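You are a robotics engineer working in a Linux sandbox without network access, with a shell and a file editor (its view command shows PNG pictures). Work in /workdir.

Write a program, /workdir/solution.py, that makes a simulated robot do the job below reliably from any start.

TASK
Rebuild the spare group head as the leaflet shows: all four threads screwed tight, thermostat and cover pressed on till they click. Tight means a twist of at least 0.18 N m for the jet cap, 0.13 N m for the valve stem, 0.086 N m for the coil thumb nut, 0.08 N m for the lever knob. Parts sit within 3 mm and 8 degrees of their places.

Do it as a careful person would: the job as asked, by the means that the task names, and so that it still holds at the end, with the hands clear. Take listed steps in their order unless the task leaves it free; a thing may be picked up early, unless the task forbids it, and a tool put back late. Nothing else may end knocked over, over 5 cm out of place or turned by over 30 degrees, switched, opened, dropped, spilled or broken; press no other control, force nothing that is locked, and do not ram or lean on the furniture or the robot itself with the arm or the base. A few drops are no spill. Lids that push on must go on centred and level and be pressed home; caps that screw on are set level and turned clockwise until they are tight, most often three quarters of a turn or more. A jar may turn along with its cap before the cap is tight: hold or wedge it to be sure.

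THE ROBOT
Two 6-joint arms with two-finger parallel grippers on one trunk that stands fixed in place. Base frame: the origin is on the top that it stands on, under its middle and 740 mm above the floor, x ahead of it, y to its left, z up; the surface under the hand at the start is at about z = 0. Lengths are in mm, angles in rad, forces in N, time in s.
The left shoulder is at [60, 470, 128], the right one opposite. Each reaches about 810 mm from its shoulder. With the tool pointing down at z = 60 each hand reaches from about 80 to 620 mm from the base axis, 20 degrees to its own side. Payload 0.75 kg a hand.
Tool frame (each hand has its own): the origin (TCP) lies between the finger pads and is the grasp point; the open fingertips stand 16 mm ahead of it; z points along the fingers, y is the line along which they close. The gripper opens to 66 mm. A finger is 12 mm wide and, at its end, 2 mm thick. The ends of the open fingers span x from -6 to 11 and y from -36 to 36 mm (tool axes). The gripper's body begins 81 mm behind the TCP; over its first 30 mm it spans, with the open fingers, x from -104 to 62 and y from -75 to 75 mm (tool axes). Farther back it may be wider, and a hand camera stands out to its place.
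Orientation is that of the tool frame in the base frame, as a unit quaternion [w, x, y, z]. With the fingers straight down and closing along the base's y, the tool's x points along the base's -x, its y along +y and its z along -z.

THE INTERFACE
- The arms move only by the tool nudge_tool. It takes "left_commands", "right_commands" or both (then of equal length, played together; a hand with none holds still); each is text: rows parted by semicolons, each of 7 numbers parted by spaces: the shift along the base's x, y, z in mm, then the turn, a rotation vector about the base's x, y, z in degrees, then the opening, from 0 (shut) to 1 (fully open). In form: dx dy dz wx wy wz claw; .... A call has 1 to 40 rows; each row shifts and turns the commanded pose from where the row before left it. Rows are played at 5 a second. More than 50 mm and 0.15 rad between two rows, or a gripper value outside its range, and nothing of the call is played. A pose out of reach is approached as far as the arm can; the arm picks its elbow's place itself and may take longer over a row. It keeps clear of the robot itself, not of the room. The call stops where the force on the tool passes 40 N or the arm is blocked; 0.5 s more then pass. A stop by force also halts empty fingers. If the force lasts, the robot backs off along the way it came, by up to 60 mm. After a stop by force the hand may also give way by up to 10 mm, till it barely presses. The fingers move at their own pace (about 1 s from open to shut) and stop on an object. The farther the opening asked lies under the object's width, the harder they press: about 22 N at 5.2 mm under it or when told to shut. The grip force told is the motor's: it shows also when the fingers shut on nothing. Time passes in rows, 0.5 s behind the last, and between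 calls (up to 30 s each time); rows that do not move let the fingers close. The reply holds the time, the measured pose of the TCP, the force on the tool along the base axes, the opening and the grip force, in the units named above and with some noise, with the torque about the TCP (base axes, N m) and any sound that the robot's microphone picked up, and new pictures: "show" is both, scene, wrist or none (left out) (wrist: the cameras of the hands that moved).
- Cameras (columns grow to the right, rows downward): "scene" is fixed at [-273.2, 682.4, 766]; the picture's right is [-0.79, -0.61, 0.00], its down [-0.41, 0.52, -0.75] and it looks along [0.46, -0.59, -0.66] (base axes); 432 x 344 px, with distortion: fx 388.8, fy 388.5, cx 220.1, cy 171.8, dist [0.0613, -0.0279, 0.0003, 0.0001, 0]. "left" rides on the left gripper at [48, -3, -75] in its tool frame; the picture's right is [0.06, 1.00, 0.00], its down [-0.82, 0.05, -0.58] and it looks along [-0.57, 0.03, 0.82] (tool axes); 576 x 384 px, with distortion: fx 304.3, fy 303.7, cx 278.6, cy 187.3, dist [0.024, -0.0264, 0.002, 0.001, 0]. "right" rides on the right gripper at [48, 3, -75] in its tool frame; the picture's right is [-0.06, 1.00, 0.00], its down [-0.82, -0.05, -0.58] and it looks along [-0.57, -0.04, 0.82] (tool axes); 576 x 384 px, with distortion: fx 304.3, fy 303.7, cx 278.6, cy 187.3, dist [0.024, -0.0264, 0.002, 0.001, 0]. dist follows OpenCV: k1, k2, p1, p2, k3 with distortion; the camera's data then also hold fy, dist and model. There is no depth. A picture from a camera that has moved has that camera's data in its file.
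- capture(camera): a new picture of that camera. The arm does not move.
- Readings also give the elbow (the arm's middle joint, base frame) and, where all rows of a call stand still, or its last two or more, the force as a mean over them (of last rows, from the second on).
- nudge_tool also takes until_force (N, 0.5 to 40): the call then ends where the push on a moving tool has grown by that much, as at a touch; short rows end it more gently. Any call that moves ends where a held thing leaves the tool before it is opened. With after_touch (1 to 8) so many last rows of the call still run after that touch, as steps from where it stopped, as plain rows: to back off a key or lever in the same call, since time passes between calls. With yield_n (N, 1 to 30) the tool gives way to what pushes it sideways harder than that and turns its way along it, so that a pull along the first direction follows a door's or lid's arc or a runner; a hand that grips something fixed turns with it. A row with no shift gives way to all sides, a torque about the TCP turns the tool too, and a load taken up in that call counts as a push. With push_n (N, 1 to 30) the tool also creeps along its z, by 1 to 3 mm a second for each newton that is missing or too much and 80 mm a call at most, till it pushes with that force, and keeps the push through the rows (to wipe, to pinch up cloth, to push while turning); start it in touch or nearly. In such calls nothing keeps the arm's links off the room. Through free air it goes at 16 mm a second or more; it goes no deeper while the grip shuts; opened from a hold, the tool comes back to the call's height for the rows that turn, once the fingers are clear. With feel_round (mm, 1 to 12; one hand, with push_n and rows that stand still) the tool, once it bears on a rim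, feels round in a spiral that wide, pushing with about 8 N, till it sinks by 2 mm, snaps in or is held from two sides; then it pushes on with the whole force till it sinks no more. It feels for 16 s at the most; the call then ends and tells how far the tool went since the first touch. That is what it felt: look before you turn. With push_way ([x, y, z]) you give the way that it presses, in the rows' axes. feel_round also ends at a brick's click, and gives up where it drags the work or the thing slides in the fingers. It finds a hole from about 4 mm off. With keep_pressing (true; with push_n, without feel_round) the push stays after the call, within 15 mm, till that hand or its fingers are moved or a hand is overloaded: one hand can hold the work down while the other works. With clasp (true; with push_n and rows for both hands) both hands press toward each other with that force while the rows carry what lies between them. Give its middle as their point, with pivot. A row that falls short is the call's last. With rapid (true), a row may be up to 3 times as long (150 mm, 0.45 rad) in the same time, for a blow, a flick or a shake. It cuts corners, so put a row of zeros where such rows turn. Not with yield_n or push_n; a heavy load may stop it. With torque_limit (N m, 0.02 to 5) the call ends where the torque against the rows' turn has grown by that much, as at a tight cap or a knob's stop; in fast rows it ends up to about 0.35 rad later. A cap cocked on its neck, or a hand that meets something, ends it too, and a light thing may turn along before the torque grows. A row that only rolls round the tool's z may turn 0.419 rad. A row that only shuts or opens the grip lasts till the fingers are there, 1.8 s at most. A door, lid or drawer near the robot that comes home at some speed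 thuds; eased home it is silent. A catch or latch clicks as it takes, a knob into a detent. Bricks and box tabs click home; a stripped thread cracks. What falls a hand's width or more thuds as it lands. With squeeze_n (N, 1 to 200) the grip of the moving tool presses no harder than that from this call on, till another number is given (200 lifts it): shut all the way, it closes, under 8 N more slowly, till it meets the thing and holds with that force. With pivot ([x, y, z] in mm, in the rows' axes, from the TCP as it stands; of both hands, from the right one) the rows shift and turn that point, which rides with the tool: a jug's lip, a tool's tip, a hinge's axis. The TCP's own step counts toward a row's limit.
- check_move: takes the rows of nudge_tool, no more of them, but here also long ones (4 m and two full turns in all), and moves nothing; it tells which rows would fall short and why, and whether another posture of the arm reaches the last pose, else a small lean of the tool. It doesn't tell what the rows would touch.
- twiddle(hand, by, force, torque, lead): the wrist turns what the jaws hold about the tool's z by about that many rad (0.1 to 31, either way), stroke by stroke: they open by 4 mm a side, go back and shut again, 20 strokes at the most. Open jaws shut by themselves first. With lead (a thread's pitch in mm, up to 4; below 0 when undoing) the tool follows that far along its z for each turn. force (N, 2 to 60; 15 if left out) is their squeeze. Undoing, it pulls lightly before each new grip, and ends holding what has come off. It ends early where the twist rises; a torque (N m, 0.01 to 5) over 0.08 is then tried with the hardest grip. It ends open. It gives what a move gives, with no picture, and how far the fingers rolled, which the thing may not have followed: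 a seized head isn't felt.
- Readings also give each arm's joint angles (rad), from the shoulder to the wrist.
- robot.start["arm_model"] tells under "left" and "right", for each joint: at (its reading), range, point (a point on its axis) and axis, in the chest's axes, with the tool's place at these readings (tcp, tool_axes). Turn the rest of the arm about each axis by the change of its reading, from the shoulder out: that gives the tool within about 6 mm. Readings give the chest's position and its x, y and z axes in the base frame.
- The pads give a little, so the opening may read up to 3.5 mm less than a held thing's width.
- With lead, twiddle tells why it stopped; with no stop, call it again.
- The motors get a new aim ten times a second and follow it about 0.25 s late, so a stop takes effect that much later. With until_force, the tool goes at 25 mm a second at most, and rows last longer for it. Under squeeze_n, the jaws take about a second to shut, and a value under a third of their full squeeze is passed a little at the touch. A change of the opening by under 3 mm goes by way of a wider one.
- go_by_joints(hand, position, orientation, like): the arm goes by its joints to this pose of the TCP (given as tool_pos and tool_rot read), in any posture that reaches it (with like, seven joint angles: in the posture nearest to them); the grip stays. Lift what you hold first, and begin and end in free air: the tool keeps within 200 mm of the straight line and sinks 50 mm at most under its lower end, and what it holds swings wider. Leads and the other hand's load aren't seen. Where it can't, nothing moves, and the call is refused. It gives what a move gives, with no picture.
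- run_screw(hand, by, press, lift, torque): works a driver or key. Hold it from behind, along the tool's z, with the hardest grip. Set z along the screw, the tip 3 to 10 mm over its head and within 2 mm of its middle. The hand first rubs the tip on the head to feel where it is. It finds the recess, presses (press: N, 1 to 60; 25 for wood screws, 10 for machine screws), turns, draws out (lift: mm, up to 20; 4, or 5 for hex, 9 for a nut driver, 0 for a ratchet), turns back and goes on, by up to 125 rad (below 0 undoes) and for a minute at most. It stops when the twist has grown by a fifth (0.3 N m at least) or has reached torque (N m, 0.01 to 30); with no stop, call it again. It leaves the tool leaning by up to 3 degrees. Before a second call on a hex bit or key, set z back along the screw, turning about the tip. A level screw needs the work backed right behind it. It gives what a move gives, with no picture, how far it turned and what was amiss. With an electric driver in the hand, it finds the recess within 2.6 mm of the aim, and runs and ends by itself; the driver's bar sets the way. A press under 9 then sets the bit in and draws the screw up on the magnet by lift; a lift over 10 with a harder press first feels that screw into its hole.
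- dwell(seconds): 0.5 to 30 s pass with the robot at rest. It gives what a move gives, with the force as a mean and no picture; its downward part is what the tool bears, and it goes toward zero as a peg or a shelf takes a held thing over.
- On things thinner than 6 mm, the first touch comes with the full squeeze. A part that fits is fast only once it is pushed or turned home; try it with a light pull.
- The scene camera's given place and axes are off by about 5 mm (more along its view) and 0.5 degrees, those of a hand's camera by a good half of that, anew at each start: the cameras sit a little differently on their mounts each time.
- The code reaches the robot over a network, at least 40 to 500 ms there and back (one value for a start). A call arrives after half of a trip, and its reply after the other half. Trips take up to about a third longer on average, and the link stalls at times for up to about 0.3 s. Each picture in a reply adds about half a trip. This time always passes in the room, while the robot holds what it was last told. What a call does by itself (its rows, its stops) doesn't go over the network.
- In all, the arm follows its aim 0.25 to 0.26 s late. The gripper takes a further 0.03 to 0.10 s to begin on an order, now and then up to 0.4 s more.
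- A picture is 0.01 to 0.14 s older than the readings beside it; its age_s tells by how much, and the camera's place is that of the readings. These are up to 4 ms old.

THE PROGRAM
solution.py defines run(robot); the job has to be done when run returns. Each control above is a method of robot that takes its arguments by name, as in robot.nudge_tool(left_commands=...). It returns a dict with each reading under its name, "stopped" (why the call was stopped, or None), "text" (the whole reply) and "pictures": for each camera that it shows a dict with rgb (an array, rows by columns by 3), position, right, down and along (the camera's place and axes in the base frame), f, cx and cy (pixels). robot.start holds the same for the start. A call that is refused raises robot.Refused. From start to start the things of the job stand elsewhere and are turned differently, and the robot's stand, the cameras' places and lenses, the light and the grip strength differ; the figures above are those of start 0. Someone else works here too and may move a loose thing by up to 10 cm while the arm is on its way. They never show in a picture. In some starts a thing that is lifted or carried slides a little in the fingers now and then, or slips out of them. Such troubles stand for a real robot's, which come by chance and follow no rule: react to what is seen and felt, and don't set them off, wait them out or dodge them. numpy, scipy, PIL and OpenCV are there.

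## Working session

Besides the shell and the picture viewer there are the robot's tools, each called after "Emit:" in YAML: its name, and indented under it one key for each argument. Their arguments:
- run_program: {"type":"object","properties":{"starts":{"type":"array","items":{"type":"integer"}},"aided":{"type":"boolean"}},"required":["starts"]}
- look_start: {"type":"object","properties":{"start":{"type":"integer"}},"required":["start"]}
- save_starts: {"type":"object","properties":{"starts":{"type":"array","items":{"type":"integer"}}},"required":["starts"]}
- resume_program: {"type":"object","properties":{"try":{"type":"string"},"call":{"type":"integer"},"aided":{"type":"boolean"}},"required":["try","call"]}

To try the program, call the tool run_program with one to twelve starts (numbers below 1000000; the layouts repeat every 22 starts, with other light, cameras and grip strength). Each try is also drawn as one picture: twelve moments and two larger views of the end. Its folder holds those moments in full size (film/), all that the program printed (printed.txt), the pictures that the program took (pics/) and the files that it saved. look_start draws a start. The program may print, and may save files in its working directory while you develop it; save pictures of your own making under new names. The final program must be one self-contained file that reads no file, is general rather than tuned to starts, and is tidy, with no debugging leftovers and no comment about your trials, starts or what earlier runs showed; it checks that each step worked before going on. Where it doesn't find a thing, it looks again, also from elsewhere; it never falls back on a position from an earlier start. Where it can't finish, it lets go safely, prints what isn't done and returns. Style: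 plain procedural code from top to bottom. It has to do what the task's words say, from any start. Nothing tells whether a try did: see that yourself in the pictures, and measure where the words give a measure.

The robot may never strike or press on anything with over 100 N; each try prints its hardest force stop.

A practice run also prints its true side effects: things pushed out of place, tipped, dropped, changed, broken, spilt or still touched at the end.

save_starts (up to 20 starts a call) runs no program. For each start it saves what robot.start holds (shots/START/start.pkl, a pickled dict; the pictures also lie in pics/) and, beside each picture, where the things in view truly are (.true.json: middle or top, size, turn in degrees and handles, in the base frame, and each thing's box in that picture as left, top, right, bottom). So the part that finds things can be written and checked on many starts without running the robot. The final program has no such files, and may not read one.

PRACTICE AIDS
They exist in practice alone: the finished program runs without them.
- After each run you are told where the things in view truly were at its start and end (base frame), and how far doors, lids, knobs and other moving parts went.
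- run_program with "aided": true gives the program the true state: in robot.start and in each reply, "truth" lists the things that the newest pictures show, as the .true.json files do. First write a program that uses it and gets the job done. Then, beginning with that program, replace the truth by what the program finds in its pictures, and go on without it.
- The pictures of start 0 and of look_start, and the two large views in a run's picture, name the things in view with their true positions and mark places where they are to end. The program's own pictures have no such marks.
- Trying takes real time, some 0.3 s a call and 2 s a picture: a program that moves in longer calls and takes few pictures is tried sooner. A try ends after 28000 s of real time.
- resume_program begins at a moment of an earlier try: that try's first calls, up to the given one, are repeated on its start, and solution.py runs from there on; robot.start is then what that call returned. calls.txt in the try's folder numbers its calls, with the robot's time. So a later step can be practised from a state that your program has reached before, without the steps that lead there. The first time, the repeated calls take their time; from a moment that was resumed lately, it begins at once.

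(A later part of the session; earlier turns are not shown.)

```bash
cd /workdir && cat src/a_head.py src/b_things.py
```

```text
"""Rebuilds the spare group head with two arms and their hand cameras.

Every thing is known by its shape. The outlines are fitted to the pictures, and one Kalman filter
keeps the poses of the things together with the errors of the arms' joints and camera mounts.
Lengths are in mm and angles in rad; a pose is a 4 x 4 matrix.
"""
import copy
import itertools

import cv2
import numpy as np
from numpy.linalg import inv, norm
from scipy.spatial import ConvexHull
from scipy.spatial.transform import Rotation

HANDS = ('left', 'right')
DEG = np.pi / 180
STATE = {}   # the robot, its last reply, the filter's covariance
ARMS = {}    # per hand: joint readings, offsets and commands, the opening, what it holds
BODIES = {}  # per name: shapes, parent, pose in the parent, place in the filter


# ---------------------------------------------------------------- poses

def skew(v):
    return np.array([[0, -v[2], v[1]], [v[2], 0, -v[0]], [-v[1], v[0], 0.]])


def pose(position=(0, 0, 0), turn=(0, 0, 0)):
    """The pose at a position, turned by a rotation vector."""
    result = np.eye(4)
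    result[:3, :3] = cv2.Rodrigues(np.array(turn, float))[0]
    result[:3, 3] = position
    return result


def rise(height):
    return pose((0, 0, height))


def spin(angle):
    return pose(turn=(0, 0, angle))


def difference(goal, start):
    """The shift and the rotation vector, in the outer frame, from one pose to another."""
    turn = Rotation.from_matrix(goal[:3, :3] @ start[:3, :3].T).as_rotvec()
    return np.r_[goal[:3, 3] - start[:3, 3], turn]


def between(start, goal, share):
    step = share * difference(goal, start)
    result = pose(turn=step[3:]) @ start
    result[:3, 3] = start[:3, 3] + step[:3]
    return result


def place(frame, points):
    return np.asarray(points, float) @ frame[:3, :3].T + frame[:3, 3]


def adjoint(frame):
    """Takes a small motion from a frame's own axes to the outer frame."""
    result = np.kron(np.eye(2), frame[:3, :3])
    result[:3, 3:] = skew(frame[:3, 3]) @ frame[:3, :3]
    return result


def heading(frame):
    return np.arctan2(frame[1, 0], frame[0, 0])


# ---------------------------------------------------------------- shapes

def lathe(profile, x=0., y=0.):
    """A turned shape, from (radius, height) pairs that run from the bottom outward and up."""
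    return dict(profile=np.array(profile, float), centre=np.array([x, y, 0.]))


def peg(radius, bottom, top, bevel=0., x=0., y=0.):
    rim = [(radius, top - bevel), (radius - bevel, top)] if bevel else [(radius, top)]
    return lathe([(0, bottom), (radius, bottom), *rim, (0, top)], x, y)


def tube(outer, inner, bottom, top, x=0., y=0.):
    return lathe([(inner, bottom), (outer, bottom), (outer, top), (inner, top), (inner, bottom)], x, y)


def hull(corners):
    """A convex shape with its sharp edges and the two faces beside each."""
    solid = ConvexHull(corners)
    normals = solid.equations[:, :3]
    edges = [(*np.delete(triangle, k), face, other)
             for face, triangle in enumerate(solid.simplices) for k, other in enumerate(solid.neighbors[face])
             if other > face and normals[face] @ normals[other] < .999]
    return dict(corners=solid.points, planes=solid.equations, edges=edges)


def block(*spans):
    return hull(list(itertools.product(*spans)))


def outline(shape, eye, step):
    """Points on the edges that a shape shows to an eye: rows of point, tangent and weight."""
    rows = [np.zeros((0, 7))]

    def line(start, end, weight):
        length = norm(end - start)
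        count = min(60, int(length / step) + 1)
        share = (np.arange(count)[:, None] + .5) / count
        rows.append(np.c_[start + share * (end - start), np.tile([*(end - start) / length, weight], (count, 1))])

    if 'lines' in shape:
        for start, end in shape['lines']:
            line(start, end, 1)
    elif 'planes' in shape:
        front = shape['planes'] @ [*eye, 1] > 0
        for i, j, a, b in shape['edges']:
            if front[a] or front[b]:
                line(shape['corners'][i], shape['corners'][j], .4 if front[a] and front[b] else 1)
    else:
        profile, centre = shape['profile'], shape['centre']
        x, y, z = eye - centre
        reach, bearing = np.hypot(x, y), np.arctan2(y, x)
        run = np.diff(profile, axis=0)
        normal = np.c_[run[:, 1], -run[:, 0]] / norm(run, axis=1)[:, None]
        level = normal[:, 1] * z - (normal * profile[:-1]).sum(1)
        for i in range(0 if (profile[0] == profile[-1]).all() else 1, len(run)):
            radius, height = profile[i]
            angle = np.linspace(0, 2 * np.pi, int(np.clip(2 * np.pi * radius / step, 8, 150)), endpoint=False)
            a, b = (normal[k, 0] * reach * np.cos(angle - bearing) + level[k] > 0 for k in (i - 1, i))
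            convex, sharp = run[i] @ normal[i - 1] < 0, normal[i] @ normal[i - 1] < .75
            weight = np.where(a & b, .4 * sharp, 1. * (a ^ b) * convex)
            cos, sin, zero = np.cos(angle), np.sin(angle), 0 * angle
            rows.append(np.c_[centre + np.c_[radius * cos, radius * sin, zero + height],
                              -sin, cos, zero, weight][weight > 0])
        for i in np.flatnonzero((abs(level) < abs(normal[:, 0]) * reach) & (norm(run, axis=1) > .7 * step)):
            for angle in bearing + np.array([-1, 1]) * np.arccos(-level[i] / normal[i, 0] / reach):
                line(*(centre + [r * np.cos(angle), r * np.sin(angle), h] for r, h in profile[i:i + 2]), 1)
    return np.vstack(rows)


def hides(shape, eye, points, slack=.8):
    """Which of the points a shape hides from an eye."""
    result = np.zeros(len(points), bool)
    length = norm(eye - points, axis=1)
    way = (eye - points) / length[:, None]
    if 'planes' in shape:
        rate = way @ shape['planes'][:, :3].T
        reach = -(points @ shape['planes'][:, :3].T + shape['planes'][:, 3] + .03) / (rate + 1e-12)
        enter, leave = np.where(rate < 0, reach, slack).max(1), np.where(rate >= 0, reach, np.inf).min(1)
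        return enter.clip(slack) < np.minimum(leave, length)
    if 'profile' in shape:
        profile, start = shape['profile'], points - shape['centre']
        flat, mixed = (way[:, :2] ** 2).sum(1), (start[:, :2] * way[:, :2]).sum(1)
        closest = (-mixed / (flat + 1e-12)).clip(0, length)
        near = norm(start[:, :2] + closest[:, None] * way[:, :2], axis=1) < profile[:, 0].max() + .1
        start, way, length = start[near], way[near], length[near, None]
        (r0, z0), (dr, dz) = profile[:-1].T, np.diff(profile, axis=0).T
        u, v = r0 * dz + dr * (start[:, 2:] - z0), dr * way[:, 2:]
        a = dz ** 2 * flat[near, None] - v * v + 1e-12
        b = dz ** 2 * mixed[near, None] - u * v
        square = np.where(dz == 0, 0, b * b - a * (dz ** 2 * (start[:, :2] ** 2).sum(1)[:, None] - u * u))
        for sign in (-1, 1):
            t = (sign * np.sqrt(square.clip(0)) - b) / a
            r = np.hypot(start[:, :1] + t * way[:, :1], start[:, 1:2] + t * way[:, 1:2]) - r0
            share = (r * dr + (start[:, 2:] + t * way[:, 2:] - z0) * dz) / (dr * dr + dz * dz)
            result[near] |= ((square >= 0) & (t > slack) & (t < length) & (abs(share - .5) <= .5)
                             & (abs(r - share * dr) < .05)).any(1)
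    return result


# ---------------------------------------------------------------- the things of the job

# The head's frame: origin on the table under the middle of the brass disc, x toward the lever.
JET, VALVE, LEVER = (29.2, 0), (-25.8, 0), (101.2, 0)
HEATER_1, HEATER_2, PROBE, SWITCH = (15.9, 37.9), (-15.9, 37.9), (-15.7, -38), (16, -38)
HEAD = [block((-78, 116), (-71.8, 71.8), (7.7, 7.9)),
        lathe([(0, 30), (58.4, 30), (58.4, 49.7), (54.9, 49.7), (54.9, 60.5), (53.4, 62), (0, 62)]),
        tube(7.8, 5.7, 62, 83.9, *HEATER_1), tube(7.8, 5.7, 62, 83.9, *HEATER_2),
        tube(8.7, 4.4, 62, 73.8, *JET), tube(8.75, 6.45, 62, 73.8, *VALVE),
        tube(6.35, 4, 62, 83.9, *PROBE), tube(10.7, 8.7, 62, 66.9, *SWITCH),
        lathe([(0, 45), (3.8, 45), (3.8, 87.3), (7, 87.3), (7, 89.3), (4, 89.3), (4, 98.4), (3, 99.4), (0, 99.4)],
              *LEVER)]

# The mat's frame: origin on the table under the mat's middle, x along its short side.
MAT_TOP = 8.
SEAL = [tube(12.75, 9.6, 0, 4)]
HEATER = [peg(5, 0, 21), peg(6.95, 21, 37)]
HEXAGON = [(radius * np.sin(a), radius * np.cos(a), z)
           for a in np.arange(6) * np.pi / 3 for radius, z in ((6, 11), (6, 20.5))]


def part(shapes, slot, socket, mouth, seat, width, grip, **more):
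    """slot: its place on the mat. mouth, seat: its foot's height in the head as it meets its socket, and at home.
    width, grip: how wide it is where the fingertips take it, and how far that is above its foot."""
    return dict(shapes=shapes, slot=slot, socket=socket, mouth=mouth, seat=seat, width=width, grip=grip, **more)


PARTS = {
    'jet seal': part(SEAL, (26, -126, 15), JET, 74, 62, 25, -1),
    'valve seal': part(SEAL, (78, -126, 15), VALVE, 74, 62, 25, -1),
    'jet': part([peg(4, 0, 11), hull(HEXAGON), tube(.9, .8, 20.6, 21)], (-26, -126, 8), JET, 74, 63, 11, 13,
                flats=(30, 60)),
    'strainer': part([peg(8, 0, 16, 1)], (-78, -126, 8), JET, 84, 74, 16, 5),
    'jet cap': part([peg(13.3, 0, 30, 1.7)], (-78, -70, 8), JET, 90, 66, 26.6, 14, tight=.18, start=72),
    'plunger': part([peg(5.75, 0, 25), peg(2.55, 25, 32.5)], (-26, -70, 8), VALVE, 74, 62, 11.5, 15),
    'spring': part([tube(4.8, 3.7, 0, 13.2)], (26, -70, 8), VALVE, 95, 87, 9.6, 4),
    'valve stem': part([lathe([(0, 0), (13.25, 0), (13.25, 13.6), (8.2, 13.6), (8.2, 43.6), (3.85, 43.6),
                               (3.85, 58.8), (3.1, 59.5), (0, 59.5)])], (78, -70, 8), VALVE, 101, 66, 26.5, 3,
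                       tight=.13, start=72),
    'first heater': part(HEATER, (-26, -14, 8), HEATER_1, 84, 63, 14, 24),
    'second heater': part(HEATER, (-78, -14, 8), HEATER_2, 84, 63, 14, 24),
    'thermostat': part([peg(7.85, 0, 20.3, 1.6)], (78, -14, 8), SWITCH, 67, 62, 15.8, 9, click=True),
    'probe': part([peg(3.3, 0, 21), peg(6.35, 21, 37.8)], (26, -14, 8), PROBE, 84, 63, 12.7, 24),
    'coil': part([block((-14.8, 14.8), (-14.8, 14.8), (0, 31.6)), lathe([(9.9, 31.7), (8.9, 31.7), (8.9, 31.3)])],
                 (-68, 52, 8), VALVE, 110, 80, 30, 20, flats=(0, 90), over=140),
    'washer': part([tube(10.45, 5, 0, 4)], (-5, 52, 15), VALVE, 126, 112, 21, -1),
    'thumb nut': part([tube(10.55, 4.6, 0, 10.5)], (55, 52, 8), VALVE, 126, 116, 21, 2, tight=.086, start=121),
    'jacket': part([tube(57.8, 56.3, 0, 80)], None, (0, 0), 62, 50, 2, 62, hand='right', rim=57, over=140),
    'lever knob': part([lathe([(0, 0), (10.55, 0), (10.6, 10.4), (12.65, 28.5), (11.7, 33.8), (6, 38), (0, 38)])],
                       (55, 122, 8), LEVER, 99, 89, 24.5, 20, tight=.08, start=94, driver='right'),
    'cover': part([lathe([(0, 0), (60, 0), (60.3, 17.5), (58, 19.8), (14.4, 19.8), (14.4, 32.5), (12.9, 34), (0, 34)])],
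                  None, (0, 0), 130, 117, 29, 22, click=True, hand='right'),
}


def stand(radius, pin, name):
    return lathe([(0, 8), (radius, 8), (radius, 14.9), (pin, 14.9), (pin, 18.3), (0, 18.3)], *PARTS[name]['slot'][:2])


def cup(outer, inner, top, name):
    return tube(outer, inner, MAT_TOP, top, *PARTS[name]['slot'][:2])


MAT = [block((-104, 103.7), (-158.5, 160.2), (7.7, 7.9)),
       stand(10.7, 8.5, 'jet seal'), stand(10.7, 8.5, 'valve seal'), stand(6.9, 2.9, 'washer'),
       cup(7.8, 5, 19, 'jet'), cup(9.65, 6.9, 14.9, 'plunger'), cup(6.9, 4, 21.5, 'probe'),
       cup(8.9, 6, 21.5, 'first heater'), cup(8.9, 6, 21.5, 'second heater')]

# ---------------------------------------------------------------- the robot

SHOULDER = dict(left=np.array([60, 470, 128.]), right=np.array([60, -470, 128.]))
LINKS = np.array([(0, 0, 0), (0, 0, 0), (59.5, 0, 300), (0, 0, 200), (0, 0, 100), (0, 0, 199.85)])
TIP = 16.                           # the fingertips' place along the tool's z
FULL_OPENING = 66.
DOWN = pose(turn=(0, np.pi, 0))     # fingers down, the camera looking along +x
FINGER = [(8.22, 1.58, TIP), (8.22, 0, TIP), (-1.67, 0, TIP), (-1.67, 1.58, TIP),
          (21.4, 30.2, -50), (21.4, 6.6, -50), (-25.8, 6.6, -50), (-25.8, 30.2, -50)]
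KNUCKLE = list(itertools.product((-30, 26), (5, 50), (-80, -39)))
GRIPPER = block((-104, 62), (-75, 75), (-200, -81))


def both_fingers(points, opening):
    return [(np.array(points, float) + (0, opening / 2, 0)) * (1, side, 1) for side in (-1, 1)]


def finger_solids(opening):
    padded = [np.add(corner, margin) for corner in FINGER for margin in itertools.product((-.6, .6), repeat=3)]
    return [hull(points) for piece in (padded, KNUCKLE) for points in both_fingers(piece, opening)]


def finger_edges(opening):
    return [dict(lines=[(p[0], .6 * p[0] + .4 * p[4]), (p[1], p[2]), (p[2], .5 * p[2] + .5 * p[6])])
            for p in both_fingers(FINGER, opening)]


def kinematics(hand, angles):
    """The tool's pose at these joint angles, and each joint's motion as a column (shift at the origin, turn)."""
    frame, columns = pose(SHOULDER[hand]), []
    for joint, (link, angle) in enumerate(zip(LINKS, angles)):
        axis = np.array([0, 1., 0] if joint in (1, 2, 4) else [0, 0, -1. if hand == 'left' else 1.])
        frame = frame @ pose(link, axis * angle)
        axis = frame[:3, :3] @ axis
        columns.append([*skew(frame[:3, 3]) @ axis, *axis])
    return frame, np.array(columns).T


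def rates_at(columns, frame):
    """How each joint shifts and turns a frame that rides with the tool."""
    return adjoint(pose(-frame[:3, 3])) @ columns


def joint_angles(reply, hand):
    """The six joint readings, sharpened by the reading of the tool's pose."""
    angles = np.delete(np.array(reply[hand + '_joint angles'], float), 2)
    w, x, y, z = reply[hand + '_tool_rot']
    told = pose(reply[hand + '_tool_pos'], Rotation.from_quat([x, y, z, w]).as_rotvec())
    tool, columns = kinematics(hand, angles)
    weight = 1 / np.array([.12, .12, .12, .0008, .0008, .0008])
    rates = rates_at(columns, tool) * weight[:, None]
    return angles + np.linalg.solve(rates.T @ rates + np.eye(6) / .0007 ** 2,
                                    rates.T @ (weight * difference(told, tool)))
```

```bash
cd /workdir && cat src/c_filter.py src/d_vision.py
```

```text
# ---------------------------------------------------------------- the filter

WOBBLE = np.array([.3, .3, .3, .12 * DEG, .12 * DEG, .12 * DEG])  # what fixed joint offsets leave unexplained


def spread(across, up, tilt, turn):
    """Standard deviations of a pose, the angles given in degrees."""
    return np.array([across, across, up, tilt * DEG, tilt * DEG, turn * DEG])


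def add_unknowns(deviations):
    count = len(STATE['cov'])
    STATE['cov'] = np.pad(STATE['cov'], (0, 6))
    STATE['cov'][count:, count:] = np.diag(np.square(deviations))
    return slice(count, count + 6)


def add_body(name, shapes, parent, frame, deviations):
    BODIES[name] = dict(shapes=shapes, parent=parent, pose=frame, at=add_unknowns(deviations))


def where(name):
    """A body's pose in the base frame."""
    if name is None:
        return np.eye(4)
    if name in HANDS:
        return kinematics(name, ARMS[name]['angles'] + ARMS[name]['offsets'])[0] @ BODIES[name]['pose']
    return where(BODIES[name]['parent']) @ BODIES[name]['pose']


def dependence(name):
    """How the filter's unknowns move a body in the base frame."""
    if name is None:
        return np.zeros((6, len(STATE['cov'])))
    result = dependence(BODIES[name]['parent'])
    result[:, BODIES[name]['at']] += adjoint(where(name))
    if name in HANDS:
        result[:, ARMS[name]['at']] += kinematics(name, ARMS[name]['angles'] + ARMS[name]['offsets'])[1]
    return result


def relative(name, other):
    """How the filter's unknowns move a body against another, in the first one's axes."""
    return adjoint(inv(where(name))) @ (dependence(name) - dependence(other))


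def correct(change):
    for body in BODIES.values():
        body['pose'] = body['pose'] @ pose(*change[body['at']].reshape(2, 3))
    for arm in ARMS.values():
        arm['offsets'] = arm['offsets'] + change[arm['at']]


def attach(name, parent):
    """Lets a body ride with another parent from now on."""
    mapping = np.eye(len(STATE['cov']))
    mapping[BODIES[name]['at']] = relative(name, parent)
    STATE['cov'] = mapping @ STATE['cov'] @ mapping.T
    BODIES[name].update(pose=inv(where(parent)) @ where(name), parent=parent)


def put(name, parent, frame, deviations):
    """Starts a body's estimate afresh."""
    at = BODIES[name]['at']
    STATE['cov'][at, :] = STATE['cov'][:, at] = 0
    STATE['cov'][at, at] = np.diag(np.square(deviations))
    BODIES[name].update(pose=frame, parent=parent)


def loosen(name, deviations, about=np.eye(4)):
    """Admits that a body may have moved; the deviations hold in a frame given in the body's own."""
    at, root = BODIES[name]['at'], adjoint(about) * deviations
    STATE['cov'][at, at] += root @ root.T


def measure(rows, errors, deviations):
    cov = STATE['cov']
    gain = cov @ rows.T @ inv(rows @ cov @ rows.T + np.diag(np.square(deviations)))
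    STATE['cov'] = cov - gain @ rows @ cov
    correct(gain @ errors)


def snapshot():
    return (STATE['cov'].copy(), {name: copy.copy(body) for name, body in BODIES.items()},
            {hand: arm['offsets'] for hand, arm in ARMS.items()})


def restore(saved):
    STATE['cov'] = saved[0].copy()
    for name, body in saved[1].items():
        BODIES[name].update(body)
    for hand, offsets in saved[2].items():
        ARMS[hand]['offsets'] = offsets


def take_readings(reply):
    STATE['reply'] = reply
    for hand, arm in ARMS.items():
        angles = joint_angles(reply, hand)
        kept = np.exp(-abs(angles - arm['angles']).sum() / .6)
        at = BODIES[hand]['at']
        STATE['cov'][at, :] *= kept
        STATE['cov'][:, at] *= kept
        loosen(hand, WOBBLE * np.sqrt(1 - kept ** 2))
        BODIES[hand]['pose'] = between(np.eye(4), BODIES[hand]['pose'], kept)
        arm.update(angles=angles, opening=reply[hand + '_grip_width'])


def begin(robot):
    STATE.update(robot=robot, reply=robot.start, cov=np.zeros((0, 0)), random=np.random.default_rng(0))
    BODIES.clear()
    for hand, side in zip(HANDS, (1, -1)):
        angles = joint_angles(robot.start, hand)
        ARMS[hand] = dict(angles=angles, command=angles, adrift=False, sag=np.zeros(6), offsets=np.zeros(6), claw=1.,
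                          at=add_unknowns(np.full(6, 2 * DEG)), opening=robot.start[hand + '_grip_width'])
        add_body(hand, [], None, np.eye(4), WOBBLE)
        right, along = np.array([.0598 * side, .99821, 0]), np.array([-.5736, .03436 * side, .81841])
        mount = pose((47.6, -2.8 * side, -75.6))
        mount[:3, :3] = np.c_[right, np.cross(along, right), along]
        add_body(hand + ' camera', [], hand, mount, spread(2, 3.5, .25, .25))


# ---------------------------------------------------------------- seeing

DIRECTIONS = 8      # edge directions told apart in a search
OPPONENT = np.array([(.33, .5, .3), (.4, -.5, .3), (.27, 0, -.6)], np.float32)  # brightness and two colour contrasts


def make_view(hand, picture):
    image = cv2.GaussianBlur(picture['rgb'].astype(np.float32) @ OPPONENT, (0, 0), .6)
    hands = {side: finger_solids(ARMS[side]['opening']) + [GRIPPER] * (side != hand) for side in HANDS}
    return dict(picture, hand=hand, camera=hand + ' camera', hands=hands, maps={},
                slopes=(cv2.Scharr(image, -1, 1, 0) / 32, cv2.Scharr(image, -1, 0, 1) / 32))


def pixels(view, points):
    """Where points in the camera's frame show in the picture."""
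    depth = points[..., 2].clip(1)
    x, y = points[..., 0] / depth, points[..., 1] / depth
    k1, k2, p1, p2 = (float(k) for k in view['dist'][:4])
    square = np.minimum(x * x + y * y, 2)
    scale = 1 + square * (k1 + k2 * square)
    return np.stack([view['f'] * (x * scale + 2 * p1 * x * y + p2 * (square + 2 * x * x)) + view['cx'],
                     view['fy'] * (y * scale + 2 * p2 * x * y + p1 * (square + 2 * y * y)) + view['cy']], -1)


def in_picture(view, spots, margin):
    return ((spots > margin) & (spots < np.array(view['rgb'].shape[1::-1]) - 1 - margin)).all(-1)


def visible_edges(view, names, spacing=3.):
    """The outline points of these bodies that the camera should see, as arrays over the points."""
    camera = where(view['camera'])
    eye, to_camera = camera[:3, 3], inv(camera)
    rows = [np.zeros((0, 9))]
    for index, name in enumerate(names):
        frame = where(name)
        step = spacing * max(90, norm(frame[:3, 3] - eye)) / view['f']
        for shape in BODIES[name]['shapes']:
            found = outline(shape, place(inv(frame), eye), step)
            rows.append(np.c_[place(frame, found[:, :3]), found[:, 3:6] @ frame[:3, :3].T, found[:, 6],
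                              np.tile([index, len(rows)], (len(found), 1))])
    rows = np.vstack(rows)
    inside = place(to_camera, rows[:, :3])
    rows = rows[(inside[:, 2] > 30) & in_picture(view, pixels(view, inside), 4)]
    for name in [name for name, body in BODIES.items() if body['shapes'] or name in HANDS]:
        to_body = inv(where(name))
        for shape in BODIES[name]['shapes'] or view['hands'][name]:
            rows = rows[~hides(shape, place(to_body, eye), place(to_body, rows[:, :3]))]
    points = rows[:, :3]
    spots = pixels(view, place(to_camera, points))
    rates = np.stack([pixels(view, place(to_camera, points + step)) - spots for step in .01 * np.eye(3)], -1) / .01
    along = np.einsum('nij,nj->ni', rates, rows[:, 3:6])
    normals = np.c_[-along[:, 1], along[:, 0]] / (norm(along, axis=1)[:, None] + 1e-9)
    return dict(points=points, spots=spots, normals=normals, rates=rates, weight=rows[:, 6],
                body=rows[:, 7].astype(int), shape=rows[:, 8].astype(int))


def edges_across(view, spots, normals, reach):
    """The edges of the picture along each normal: their distances, and their strengths from 0 to 1."""
    distance = np.arange(-reach - .5, reach + .6, .5)
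    path = spots[:, None] + distance[:, None] * normals[:, None]
    nx, ny = normals[:, None, :1], normals[:, None, 1:]
    beside = np.concatenate([-ny, nx], -1)
    dx, dy = (sum(cv2.remap(slope, (path + k * beside).astype(np.float32), None, cv2.INTER_CUBIC,
                            borderMode=cv2.BORDER_REPLICATE) for k in (-1, 0, 1)) / 3 for slope in view['slopes'])
    across, along = norm(dx * nx + dy * ny, axis=2), norm(dy * nx - dx * ny, axis=2)
    before, here, after = across[:, :-2], across[:, 1:-1], across[:, 2:]
    peak = (here > before) & (here >= after)
    power = (here - 1.5 * along[:, 1:-1]).clip(0) ** 2
    return (distance[1:-1] + peak * .25 * (after - before) / np.maximum(2 * here - before - after, 1e-6),
            peak * power / (power + 9))


def edge_maps(view, blur):
    """Per direction, how strongly each pixel lies on an edge of that direction rather than in clutter."""
    maps = view['maps']
    if not maps:
        dx, dy = view['slopes']
        xx, xy, yy = (np.einsum('ijk,ijk->ij', a, b) for a, b in ((dx, dx), (dx, dy), (dy, dy)))
        across = [np.sqrt(abs(float(np.cos(a)) ** 2 * xx + float(np.sin(2 * a)) * xy + float(np.sin(a)) ** 2 * yy))
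                  for a in np.arange(DIRECTIONS) * np.pi / DIRECTIONS]
        power = (np.array(across) - 2 * np.roll(across, DIRECTIONS // 2, axis=0)).clip(0) ** 2
        strength = power / (power + 12)
        maps[0] = strength - strength.mean(0)
    if blur not in maps:
        maps[blur] = np.array([cv2.GaussianBlur(layer, (0, 0), blur) for layer in maps[0]]) * np.hypot(1, blur / 1.5)
    return maps[blur]


def search(view, name, members):
    """The correction under which a body's outline, and that of its members, best lies on edges of the picture.

    Poses are drawn from what the filter allows; the best are kept and varied on ever sharper edges."""
    random, rows, frame = STATE['random'], relative(name, view['camera']), where(name)
    cov = rows @ STATE['cov'] @ rows.T + 1e-12 * np.eye(6)
    seen = visible_edges(view, members)
    if len(seen['weight']) < 8:
        return np.zeros(len(STATE['cov']))
    picks = random.permutation(len(seen['weight']))[:250]
    points, weight = place(inv(frame), seen['points'][picks]), seen['weight'][picks]
    rates = seen['rates'][picks] @ frame[:3, :3]
    rates = np.concatenate([rates, np.cross(points[:, None], rates)], -1).reshape(-1, 6)
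    sight = rates.T @ rates / len(points)
    sizes = np.sqrt(np.linalg.eigvals(cov @ sight).real.clip(0))
    if sizes.max() < 2:
        return np.zeros(len(STATE['cov']))
    normals = seen['normals'][picks]
    direction = np.arctan2(normals[:, 1], normals[:, 0])
    to_camera = inv(where(view['camera'])) @ frame
    blurs = [blur for blur in (6, 6, 3, 3) if blur < sizes.max()] + [1.5, 1.5]
    count = int(np.clip(40 * np.prod(np.maximum(1, sizes / blurs[0])), 300, 8000))
    poses = 1.3 * random.standard_normal((count, 6)) @ np.linalg.cholesky(cov).T
    for blur in blurs:
        turns = to_camera[:3, :3] @ Rotation.from_rotvec(poses[:, 3:]).as_matrix()
        moved = (points @ turns.transpose(0, 2, 1) + place(to_camera, poses[:, :3])[:, None]).astype(np.float32)
        spots = pixels(view, moved)
        inside = in_picture(view, spots, 0)
        spots = np.where(inside[..., None], spots + .5, 0).astype(int)
        turned = direction + (poses[:, 3:] @ to_camera[2, :3])[:, None]
        layer = np.rint(turned * DIRECTIONS / np.pi).astype(int) % DIRECTIONS
        score = (edge_maps(view, blur)[layer, spots[..., 1], spots[..., 0]] * inside) @ weight / weight.sum()
        best = poses[np.argsort(.003 * ((poses @ inv(cov)) * poses).sum(1) - score)[:40]]
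        jitter = np.linalg.cholesky(inv(4 * inv(cov) + 6 * sight / blur ** 2))
        poses = np.r_[best, np.repeat(best, 10, axis=0) + random.standard_normal((400, 6)) @ jitter.T]
    return STATE['cov'] @ rows.T @ inv(cov) @ best[0]


def fit(view, names, searches=()):
    """Updates the filter with the outlines of these bodies.

    Returns for each how well its edges were found (0 to 1) and how many points of it were in view."""
    cov, total = STATE['cov'], np.zeros(len(STATE['cov']))
    for name in searches:
        change = search(view, name, [n for n in names if name in (n, BODIES[n]['parent'])])
        correct(change)
        total += change
    for widths in ((3, 2.5, 2, 1.5), (1.5, 1.2, 1, 1)):
        seen = visible_edges(view, names)
        if not len(seen['weight']):
            return {name: (0., 0) for name in names}
        distance, strength = edges_across(view, seen['spots'], seen['normals'], int(2.5 * widths[0] + 1))
        push = np.einsum('ni,nij->nj', seen['normals'], seen['rates'])
        push = np.c_[push, np.cross(seen['points'], push)]
        rates, camera = np.zeros((len(push), len(cov))), dependence(view['camera'])
        for index in np.unique(seen['body']):
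            own = seen['body'] == index
            rates[own] = push[own] @ (dependence(names[index]) - camera)
        shared = .015 * np.bincount(seen['shape'])[seen['shape']]   # the points of one shape err together
        change = np.zeros(len(cov))
        for width in widths:
            belief = strength * np.exp(-.5 * ((distance - (rates @ change)[:, None]) / width) ** 2)
            support = belief.sum(1)
            weight = seen['weight'] * support / (support + .25) / ((.5 * width) ** 2 + shared)
            shrink = np.eye(len(cov)) + cov @ (rates.T * weight) @ rates
            wanted = (belief * distance).sum(1) / (support + 1e-9)
            change = np.linalg.solve(shrink, cov @ (rates.T @ (weight * wanted)) - total)
        correct(change)
        total += change
        if abs(rates @ change).max() < .3:
            break
    cov = np.linalg.solve(shrink, cov)
    STATE['cov'] = (cov + cov.T) / 2
    view['seen'] = dict(seen, found=belief.max(1), spots=seen['spots'] + seen['normals'] * (rates @ change)[:, None])
    amount = np.bincount(seen['body'], seen['weight'], len(names))
    found = np.bincount(seen['body'], seen['weight'] * belief.max(1), len(names))
    return {name: (found[i] / (amount[i] + 1e-9), amount[i]) for i, name in enumerate(names)}


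def calibrate_mount(hand):
    """Finds how the camera sits on its hand from the outline of the open fingers."""
    view = make_view(hand, STATE['reply']['pictures'][hand])
    BODIES[hand]['shapes'] = finger_edges(ARMS[hand]['opening'])
    quality = fit(view, [hand], [hand])[hand][0]
    BODIES[hand]['shapes'] = []
    return quality > .6
```

```bash
cd /workdir && cat src/e_motion.py src/f_job.py
```

```text
# ---------------------------------------------------------------- moving

JOINT_NOISE = np.array([.7, 2.5, 1.2, 3, 3.5, 2]) / 1000  # how far from its aim a driven joint comes to rest
IDLE = np.array([.5, .7, .5, .3, .3, .3])                 # how near its band's edge a joint that stands is left
LEARNING = np.array([.6, .6, .6, .3, .3, .3])             # the share of a joint's miss that is allowed for next time
STIFFNESS = np.array([43, 265, 227, 10, 37, 10]) * 1000.   # N mm per rad
ROUGH = spread(1.2, 1.2, .2, .5)                          # what counts as equally bad errors on the way ...
FINE = spread(.4, .5, 1, 2)                               # ... just before a touch ...
UPRIGHT = spread(.5, .8, .25, 1)                          # ... and along a part or its socket
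PLACE_ONLY = spread(1, 1, 1e4, 1e4)
FINGERTIPS = rise(TIP)
POSTS = [(*SHOULDER[hand][:2], 80, 160) for hand in HANDS] + [(0, 0, 55, 110)]


class Trouble(Exception):
    """A step did not work."""


def call(control, **arguments):
    reply = getattr(STATE['robot'], control)(**arguments)
    take_readings(reply)
    return reply


def slack(hand, angles):
    """By friction each joint rests anywhere in a band beside its command: the bands' middles and half widths."""
    reach = norm(kinematics(hand, angles)[0][:2, 3] - SHOULDER[hand][:2])
    return (np.array([0, .07 * reach - 22, 5, 0, 1, 0]) / 1000 + ARMS[hand]['sag'],
            np.array([3.3, 5 + .03 * reach, 5.5, 3.5, 4, 1.5]) / 1000)


def lead(hand):
    """Per joint, from -1 to 1: toward which edge of its band the command pulls it."""
    arm = ARMS[hand]
    middle, half = slack(hand, arm['angles'])
    return np.clip((arm['command'] + middle - arm['angles']) / half, -1, 1)


def rows_between(hand, first, second):
    step = difference(kinematics(hand, second)[0], kinematics(hand, first)[0])
    count = int(max(norm(step[:3]) / 48, norm(step[3:]) / .145)) + 1
    return [np.r_[step[:3], step[3:] / DEG] / count] * count


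def as_commands(hand, rows):
    claw = ARMS[hand]['claw']
    return {hand + '_commands': ';'.join(' '.join('%.4f' % value for value in (*row, claw)) for row in rows)}


def follow(hand, path, take_up=.0005, opening=None, rest=1, touch=False, **options):
    """Plays a path of joint angles, each command set ahead of its joint by the friction band."""
    arm = ARMS[hand]
    if opening is not None:
        arm['claw'] = float(np.clip(opening / FULL_OPENING, 0, 1))
    previous, side, command, rows = arm['angles'], lead(hand), arm['command'], []
    for angles in path:
        driven = abs(angles - previous) > 1e-5
        side = np.clip(side + 2 * (angles - previous) / take_up * len(path) ** .5, -1, 1)
        middle, half = slack(hand, angles)
        aim = angles - middle + half * np.where(driven, side, side.clip(-IDLE, IDLE))
        rows += rows_between(hand, command, aim)
        previous, command = angles, aim
    rows += [np.zeros(6)] * rest
    start = arm['angles']
    for first in range(0, len(rows), 40):
        reply = call('nudge_tool', **as_commands(hand, rows[first:first + 40]), **options)
        if reply['stopped'] or 'out of reach' in reply['text']:
            arm.update(command=arm['angles'], adrift=True)
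            return False
    arm['command'] = command
    if path and not touch:
        asked, missed = previous - start, driven * (arm['angles'] - previous)
        stuck = driven & (abs(asked) > .0005) & ((arm['angles'] - start) * asked < .3 * asked ** 2)
        if arm['adrift']:
            arm.update(command=command + missed, adrift=False)
        else:
            arm['sag'] = arm['sag'] + LEARNING * (missed.clip(-.015, .015) - .4 * stuck * side * half)
    return True


def solve(hand, angles, goal, carried, tolerance=ROUGH, free=slice(None)):
    """The joint readings, near these, at which a frame that rides with the tool comes closest to a goal."""
    angles = angles.copy()
    for _ in range(25):
        tool, columns = kinematics(hand, angles + ARMS[hand]['offsets'])
        frame = tool @ BODIES[hand]['pose'] @ carried
        rates = rates_at(columns, frame)[:, free] / tolerance[:, None]
        step = np.linalg.lstsq(rates, difference(goal, frame) / tolerance, rcond=None)[0]
        angles[free] += step / max(1, norm(step) / .3)
        if norm(step) < 1e-4:
            break
    return angles


def miss(hand, goal, carried):
    return difference(goal, where(hand) @ carried)


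def joint_rates(hand, carried):
    arm = ARMS[hand]
    return rates_at(kinematics(hand, arm['angles'] + arm['offsets'])[1], where(hand) @ carried)


def steer(hand, goal, carried, tolerance=UPRIGHT, pace=8., **options):
    """A short straight move. Joints that would have to turn back through their friction band stay as they are,
    where the others can make up for them."""
    start = where(hand) @ carried
    error = difference(goal, start)
    rates = joint_rates(hand, carried) / tolerance[:, None]
    side, half = lead(hand), slack(hand, ARMS[hand]['angles'])[1]

    def cost(free):
        step = np.linalg.lstsq(rates[:, free], error / tolerance, rcond=None)[0]
        doubt = (JOINT_NOISE[free] + .1 * half[free] * abs(np.sign(step) - side[free])) * norm(rates[:, free], axis=0)
        return norm(rates[:, free] @ step - error / tolerance) ** 2 + norm(doubt) ** 2

    free = min((list(joints) for size in range(1, 7) for joints in itertools.combinations(range(6), size)), key=cost)
    count = int(max(norm(error[:3]) / pace, norm(error[3:]) / .1)) + 1
    path = [ARMS[hand]['angles']]
    for row in range(count):
        path.append(solve(hand, path[-1], between(start, goal, (row + 1) / count), carried, tolerance, free))
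    return follow(hand, path[1:], **options)


def settle(hand, goal, carried, across, up, tries=5):
    """Corrects until the carried frame lies this close to its goal."""
    for attempt in range(tries + 1):
        error = miss(hand, goal, carried)
        if norm(error[:2]) < across and abs(error[2]) < up:
            return True
        if attempt == tries or not steer(hand, goal, carried, ROUGH if norm(error[:2]) > 3 else FINE):
            return False


def line_up(hand, goal, carried, within=.3, tries=6):
    """Sets waist and elbow so that the shoulder alone will lower the carried frame onto its goal."""
    for attempt in range(tries + 1):
        angles, rates = ARMS[hand]['angles'], joint_rates(hand, carried)
        aim = solve(hand, angles, goal, carried, PLACE_ONLY, [0, 1, 2])
        aside = abs(aim - angles) * norm(rates[:2] - np.outer(rates[:2, 1], rates[2] / rates[2, 1]), axis=0)
        if norm(aside) < within + .03 * attempt:
            return True
        if attempt == tries or not follow(hand, [np.where(aside > within / 2, aim, angles)]):
            return False


def lower(hand, depth, carried, pace=3., **options):
    """Lowers the carried frame by the shoulder alone."""
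    step = np.eye(6)[1] * depth / -joint_rates(hand, carried)[2, 1]
    shares = np.linspace(0, 1, int(abs(depth) / pace) + 2)[1:]
    return follow(hand, [ARMS[hand]['angles'] + share * step for share in shares], touch=True, **options)


def press(hand, force, carried):
    """Pushes straight down on the carried frame with a force, reached in steps. No force lets the arm go slack."""
    angles = ARMS[hand]['angles']
    bend = -force * joint_rates(hand, carried)[2] / STIFFNESS
    return follow(hand, [angles + share * bend for share in np.linspace(0, 1, int(force / 4) + 2)[1:]], touch=True)


def lift(hand, height, **options):
    return steer(hand, rise(height) @ where(hand) @ FINGERTIPS, FINGERTIPS, **options)


def pillars(skip=()):
    """The known things as upright cylinders: rows of x, y, radius and top."""
    rows = []
    for name, body in BODIES.items():
        if body['shapes'] and name not in skip and body['parent'] not in HANDS:
            frame = where(name)
            for shape in body['shapes']:
                if 'profile' in shape:
                    for radius, height in shape['profile']:
                        x, y, z = place(frame, shape['centre'] + (0, 0, height))
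                        rows.append((x, y, radius, z + radius * norm(frame[2, :2])))
                elif name in PARTS:
                    corners = place(frame, shape['corners'])
                    middle = corners.mean(0)[:2]
                    rows.append((*middle, norm(corners[:, :2] - middle, axis=1).max(), corners[:, 2].max()))
    return np.array(rows)


def travel(hand, goal, carried=FINGERTIPS, margin=22., berth=75., **options):
    """A long move: up over what stands between, across and down. The carried frame is the lowest thing moved."""
    start, things = where(hand) @ carried, pillars()
    line = np.linspace(start[:2, 3], goal[:2, 3], 30)
    near = norm(line[:, None] - things[:, :2], axis=2).min(0) - things[:, 2] < berth
    height = max(start[2, 3], goal[2, 3], things[near, 3].max(initial=0) + margin)
    corners = [start, rise(height - start[2, 3]) @ start, rise(height - goal[2, 3]) @ goal, goal]
    path = [ARMS[hand]['angles']]
    for first, second in zip(corners, corners[1:]):
        step = difference(second, first)
        size = max(norm(step[:3]) / 32, norm(step[3:]) / .11)
        if size > .1:
            for share in np.linspace(0, 1, int(size) + 3)[1:]:
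                share = (share + np.sin(np.pi / 2 * share) ** 2) / 2
                path.append(solve(hand, path[-1], between(first, second, share), carried))
    return follow(hand, path[1:], take_up=.015, rest=2, **options)


def reachable(hand, tools):
    """Whether the arm can take the tool to each of these poses in turn."""
    rows, angles = [], ARMS[hand]['angles']
    previous = kinematics(hand, ARMS[hand]['command'])[0]
    for tool in tools:
        angles = solve(hand, angles, tool, np.eye(4))
        if norm(difference(tool, kinematics(hand, angles + ARMS[hand]['offsets'])[0])[:3]) > 2:
            return False
        step = difference(kinematics(hand, angles)[0], previous)
        rows.append(np.r_[step[:3], step[3:] / DEG])
        previous = kinematics(hand, angles)[0]
    return 'fall short' not in STATE['robot'].check_move(**as_commands(hand, rows))['text']


def fingers(hand, opening, **options):
    return follow(hand, [], opening=opening, **options)


def crowding(tool, opening, things):
    """How hard the hand would crowd the things at this tool pose."""
    rungs = np.linspace(FINGER[:4], FINGER[4:], 12).reshape(4 * 12, 3)
    knuckle = list(itertools.product(np.linspace(-30, 26, 6), np.linspace(5, 50, 5), [-39]))
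    body = list(itertools.product(np.linspace(-104, 62, 12), np.linspace(-75, 75, 10), [-78]))
    points = place(tool, np.vstack([*both_fingers(rungs, opening), *both_fingers(knuckle, opening), body]))
    gap = np.maximum(norm(points[:, None, :2] - things[:, :2], axis=2) - things[:, 2], points[:, 2:] - things[:, 3])
    return ((8 - gap.min(0)).clip(0) ** 2).sum()


# ---------------------------------------------------------------- looking

def family(anchor):
    """An anchor, what stands on it and what the hands hold."""
    return [name for name, body in BODIES.items()
            if body['shapes'] and (name == anchor or body['parent'] in (anchor, *HANDS))]


def anchor_of(name):
    return BODIES[name]['parent'] or name


def look(hand, anchor):
    pictures = STATE['reply']['pictures']
    if hand not in pictures:
        pictures = call('capture', camera=hand)['pictures']
    view = make_view(hand, pictures[hand])
    names = family(anchor)
    return fit(view, names, [anchor] + [name for name in names if BODIES[name]['parent'] in HANDS])


def view_from(hand, target, distance, bearing, anchor):
    """Looks at a point from this distance, with the fingers straight down."""
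    tool = spin(bearing) @ DOWN
    camera = tool @ BODIES[hand + ' camera']['pose']
    tool[:3, 3] = target - distance * camera[:3, :3] @ (0, -.2, .98) - camera[:3, 3]
    travel(hand, tool @ FINGERTIPS, opening=FULL_OPENING, show='wrist')
    return look(hand, anchor)


# ---------------------------------------------------------------- handling

def home(name, height):
    return where('head') @ pose((*PARTS[name]['socket'], height))


def in_head(name):
    """Where a part's foot is, measured from its socket and in height from the table."""
    return (inv(home(name, 0)) @ where(name))[:3, 3]


def top_of(name):
    return max(shape['profile'][:, 1].max() if 'profile' in shape else shape['corners'][:, 2].max()
               for shape in PARTS[name]['shapes'])


def outward(hand, frame):
    """The bearing of a frame from a shoulder."""
    return np.arctan2(*(frame[:2, 3] - SHOULDER[hand][:2])[::-1])


def grip_frame(name, turn, lean=0., ahead=0.):
    """The fingertips' frame in the part's own."""
    spec = PARTS[name]
    return (spin(turn) @ pose((0, spec.get('rim', 0), spec['grip'] + 3), (0, lean, 0)) @ DOWN @ pose((-ahead, 0, 3)))


def grasp_for(hand, name):
    """The grasp that the arm reaches, and that leaves the hand most room, at both ends of the way."""
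    spec, things = PARTS[name], np.r_[pillars([name]), POSTS]
    ends = where(name), home(name, spec['seat'])
    ahead = 0 if 'tight' in spec or 'rim' in spec else 2
    natural = outward(hand, ends[0]) - heading(ends[0])

    def cost(choice):
        turn, lean = choice
        tool = grip_frame(name, turn, lean, ahead) @ inv(FINGERTIPS)
        return (sum(crowding(end @ tool, spec['width'] + room, things) for end, room in zip(ends, (10, 6)))
                + sum(4 * (1 - np.cos(heading(end) + turn - outward(hand, end))) for end in ends) + 25 * abs(lean))

    turns = [turn for turn in np.arange(-180, 180, 15) * DEG if np.cos(turn - natural) > -.2
             and (round(turn / DEG) - spec.get('flats', (0, 15))[0]) % spec.get('flats', (0, 15))[1] == 0]
    for turn, lean in sorted(itertools.product(turns, np.array([0, 12, 18, -12]) * DEG), key=cost)[:40]:
        grasp = grip_frame(name, turn, lean, ahead)
        tools = [rise(height) @ end @ grasp @ inv(FINGERTIPS) for end in ends for height in (45, -10, 45)]
        if reachable(hand, tools):
            return grasp
    raise Trouble(f'the {name} is out of reach')


def come_down(hand, name, grasp):
    """Brings the open fingers round a part."""
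    spec = PARTS[name]
    above = top_of(name) - spec['grip']
    travel(hand, rise(above + 22) @ where(name) @ grasp, opening=min(spec['width'] + 30, FULL_OPENING), show='wrist')
    look(hand, anchor_of(name))
    goal = where(name) @ grasp
    steer(hand, rise(above + 7) @ goal, FINGERTIPS, ROUGH, opening=spec['width'] + 10)
    settle(hand, rise(above + 5) @ goal, FINGERTIPS, 2, 4)
    steer(hand, rise(3) @ goal, FINGERTIPS)
    steer(hand, rise(.3) @ goal, FINGERTIPS, FINE)
    if not settle(hand, goal, FINGERTIPS, .8, 1) and norm(miss(hand, goal, FINGERTIPS)[:3]) > 2.5:
        raise Trouble(f'the fingers did not get round the {name}')


def holds(hand, name):
    return -4 < ARMS[hand]['opening'] - PARTS[name]['width'] < 3 and ARMS[hand]['opening'] > .6


def pick(hand, name):
    grasp, anchor = grasp_for(hand, name), anchor_of(name)
    come_down(hand, name, grasp)
    fingers(hand, 0, squeeze_n=200)
    if not holds(hand, name):
        raise Trouble(f'the fingers missed the {name}')
    attach(name, hand)
    contact = grasp @ pose((0, 0, -3))
    loosen(name, np.array([.3, 1, .2, 1.5 * DEG, 1 * DEG, .5 * DEG]), contact)
    inside, rows = BODIES[name]['pose'] @ contact, adjoint(inv(contact)) @ relative(name, hand)
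    measure(rows[[1, 3]], [-inside[1, 3], inside[1, 2]], [.15, .5 * DEG])
    if anchor != name:
        loosen(anchor, spread(.7, 0, 0, .2))
    lift(hand, 18, rest=0)


def enter(hand, name):
    """Lowers the held part past the rim of its socket."""
    mouth = PARTS[name]['mouth']
    for attempt in range(5):
        steer(hand, home(name, mouth + 7), BODIES[name]['pose'], ROUGH, show='wrist')
        look(hand, 'head')
        carried = BODIES[name]['pose']
        if abs(in_head(name)[2] - mouth - 6) > 3:
            steer(hand, home(name, mouth + 5), carried, FINE)
        line_up(hand, home(name, mouth), carried)
        lower(hand, in_head(name)[2] - mouth + 5, carried, rest=2)
        if in_head(name)[2] < mouth - 2:
            return
        call('capture', camera=hand)
        look(hand, 'head')
        lift(hand, 14)
    raise Trouble(f'the {name} does not enter its place')


def insert(hand, name):
    spec = PARTS[name]
    size = spec.get('rim', 0) + 75
    travel(hand, home(name, max(spec['mouth'] + 20, spec.get('over', 0))), BODIES[name]['pose'], berth=size, show='wrist')
    if not holds(hand, name):
        raise Trouble(f'the {name} slipped out of the fingers')
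    look(hand, 'head')
    enter(hand, name)
    carried = BODIES[name]['pose']
    steer(hand, home(name, spec.get('start', spec['seat']) - 2), carried, pace=5, touch=True)
    press(hand, 3, carried)
    if spec.get('click'):
        for force in (10, 16, 22, 28, 34):
            press(hand, force, carried)
            if 'click' in STATE['reply']['text'] or in_head(name)[2] < spec['seat'] - 4:
                break
    press(hand, 0, carried)
    call('capture', camera=hand)
    look(hand, 'head')


def release(hand, name):
    spec = PARTS[name]
    height = in_head(name)[2]
    attach(name, 'head')
    fingers(hand, spec['width'] + 7)
    put(name, 'head', pose((*spec['socket'], height if 'tight' in spec else spec['seat'])), spread(.5, 2, 1, 3))
    withdraw(hand, name)


def withdraw(hand, name):
    spec = PARTS[name]
    lift(hand, top_of(name) - spec['grip'] + 14, rest=0)
    fingers(hand, 60, show='wrist')
    loosen('head', spread(.3, 0, 0, .2))
    look(hand, 'head')


def screw(hand, name):
    spec = PARTS[name]
    grasp = grip_frame(name, outward(hand, where(name)) - heading(where(name)))
    come_down(hand, name, grasp)
    for _ in range(3):
        reply = call('twiddle', hand=hand, by=12, force=15, torque=1.25 * spec['tight'], lead=1.5)
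        if 'no stop' not in reply['text']:
            break
    ARMS[hand].update(command=ARMS[hand]['angles'], adrift=True, claw=ARMS[hand]['opening'] / FULL_OPENING)
    put(name, 'head', pose((*spec['socket'], spec['seat'])), spread(.3, 3, .5, 3))
    withdraw(hand, name)


def stand_by(hand):
    side = 1 if hand == 'left' else -1
    travel(hand, pose((200, 290 * side, 190)) @ spin(-side * 55 * DEG) @ DOWN)


def use(hand):
    """Gives the place over the head to one hand."""
    if STATE.get('working', hand) != hand:
        stand_by(STATE['working'])
    STATE['working'] = hand


def survey():
    for hand in HANDS:
        calibrate_mount(hand)
    add_body('mat', MAT, None, pose((140, 265, 0), (0, 0, -np.pi / 2)), spread(20, .1, .03, 6))
    add_body('head', HEAD, None, pose((155, 30, 0), (0, 0, -np.pi / 2)), spread(25, .1, .03, 15))
    for name, spec in PARTS.items():
        if spec['slot']:
            add_body(name, spec['shapes'], 'mat', pose(spec['slot']), spread(.3, .05, .3, .5))
    for name, spot in (('jacket', (220, -250)), ('cover', (62, -235))):
        add_body(name, PARTS[name]['shapes'], None, pose((*spot, MAT_TOP), (0, 0, -np.pi / 2)), spread(20, .1, .03, .01))
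    use('right')
    view_from('right', where('head')[:3, 3] + (0, 0, 50), 260, 90 * DEG, 'head')
    view_from('right', where('head')[:3, 3] + (0, 0, 50), 190, 40 * DEG, 'head')
    view_from('right', where('jacket')[:3, 3] + (0, 0, 40), 260, 50 * DEG, 'jacket')
    view_from('right', where('cover')[:3, 3] + (0, 0, 20), 230, 90 * DEG, 'cover')
    use('left')
    view_from('left', where('mat')[:3, 3], 300, 0, 'mat')
    view_from('left', where('mat')[:3, 3], 220, -80 * DEG, 'mat')
    view_from('left', where('head')[:3, 3] + (0, 0, 50), 260, -90 * DEG, 'head')
    view_from('left', where('head')[:3, 3] + (0, 0, 50), 190, -30 * DEG, 'head')


def fit_part(name):
    spec = PARTS[name]
    hand = spec.get('hand', 'left')
    use(hand)
    pick(hand, name)
    insert(hand, name)
    release(hand, name)
    if 'tight' in spec:
        use(spec.get('driver', hand))
        screw(spec.get('driver', hand), name)


def run(robot):
    begin(robot)
    survey()
    for name in PARTS:
        fit_part(name)
```

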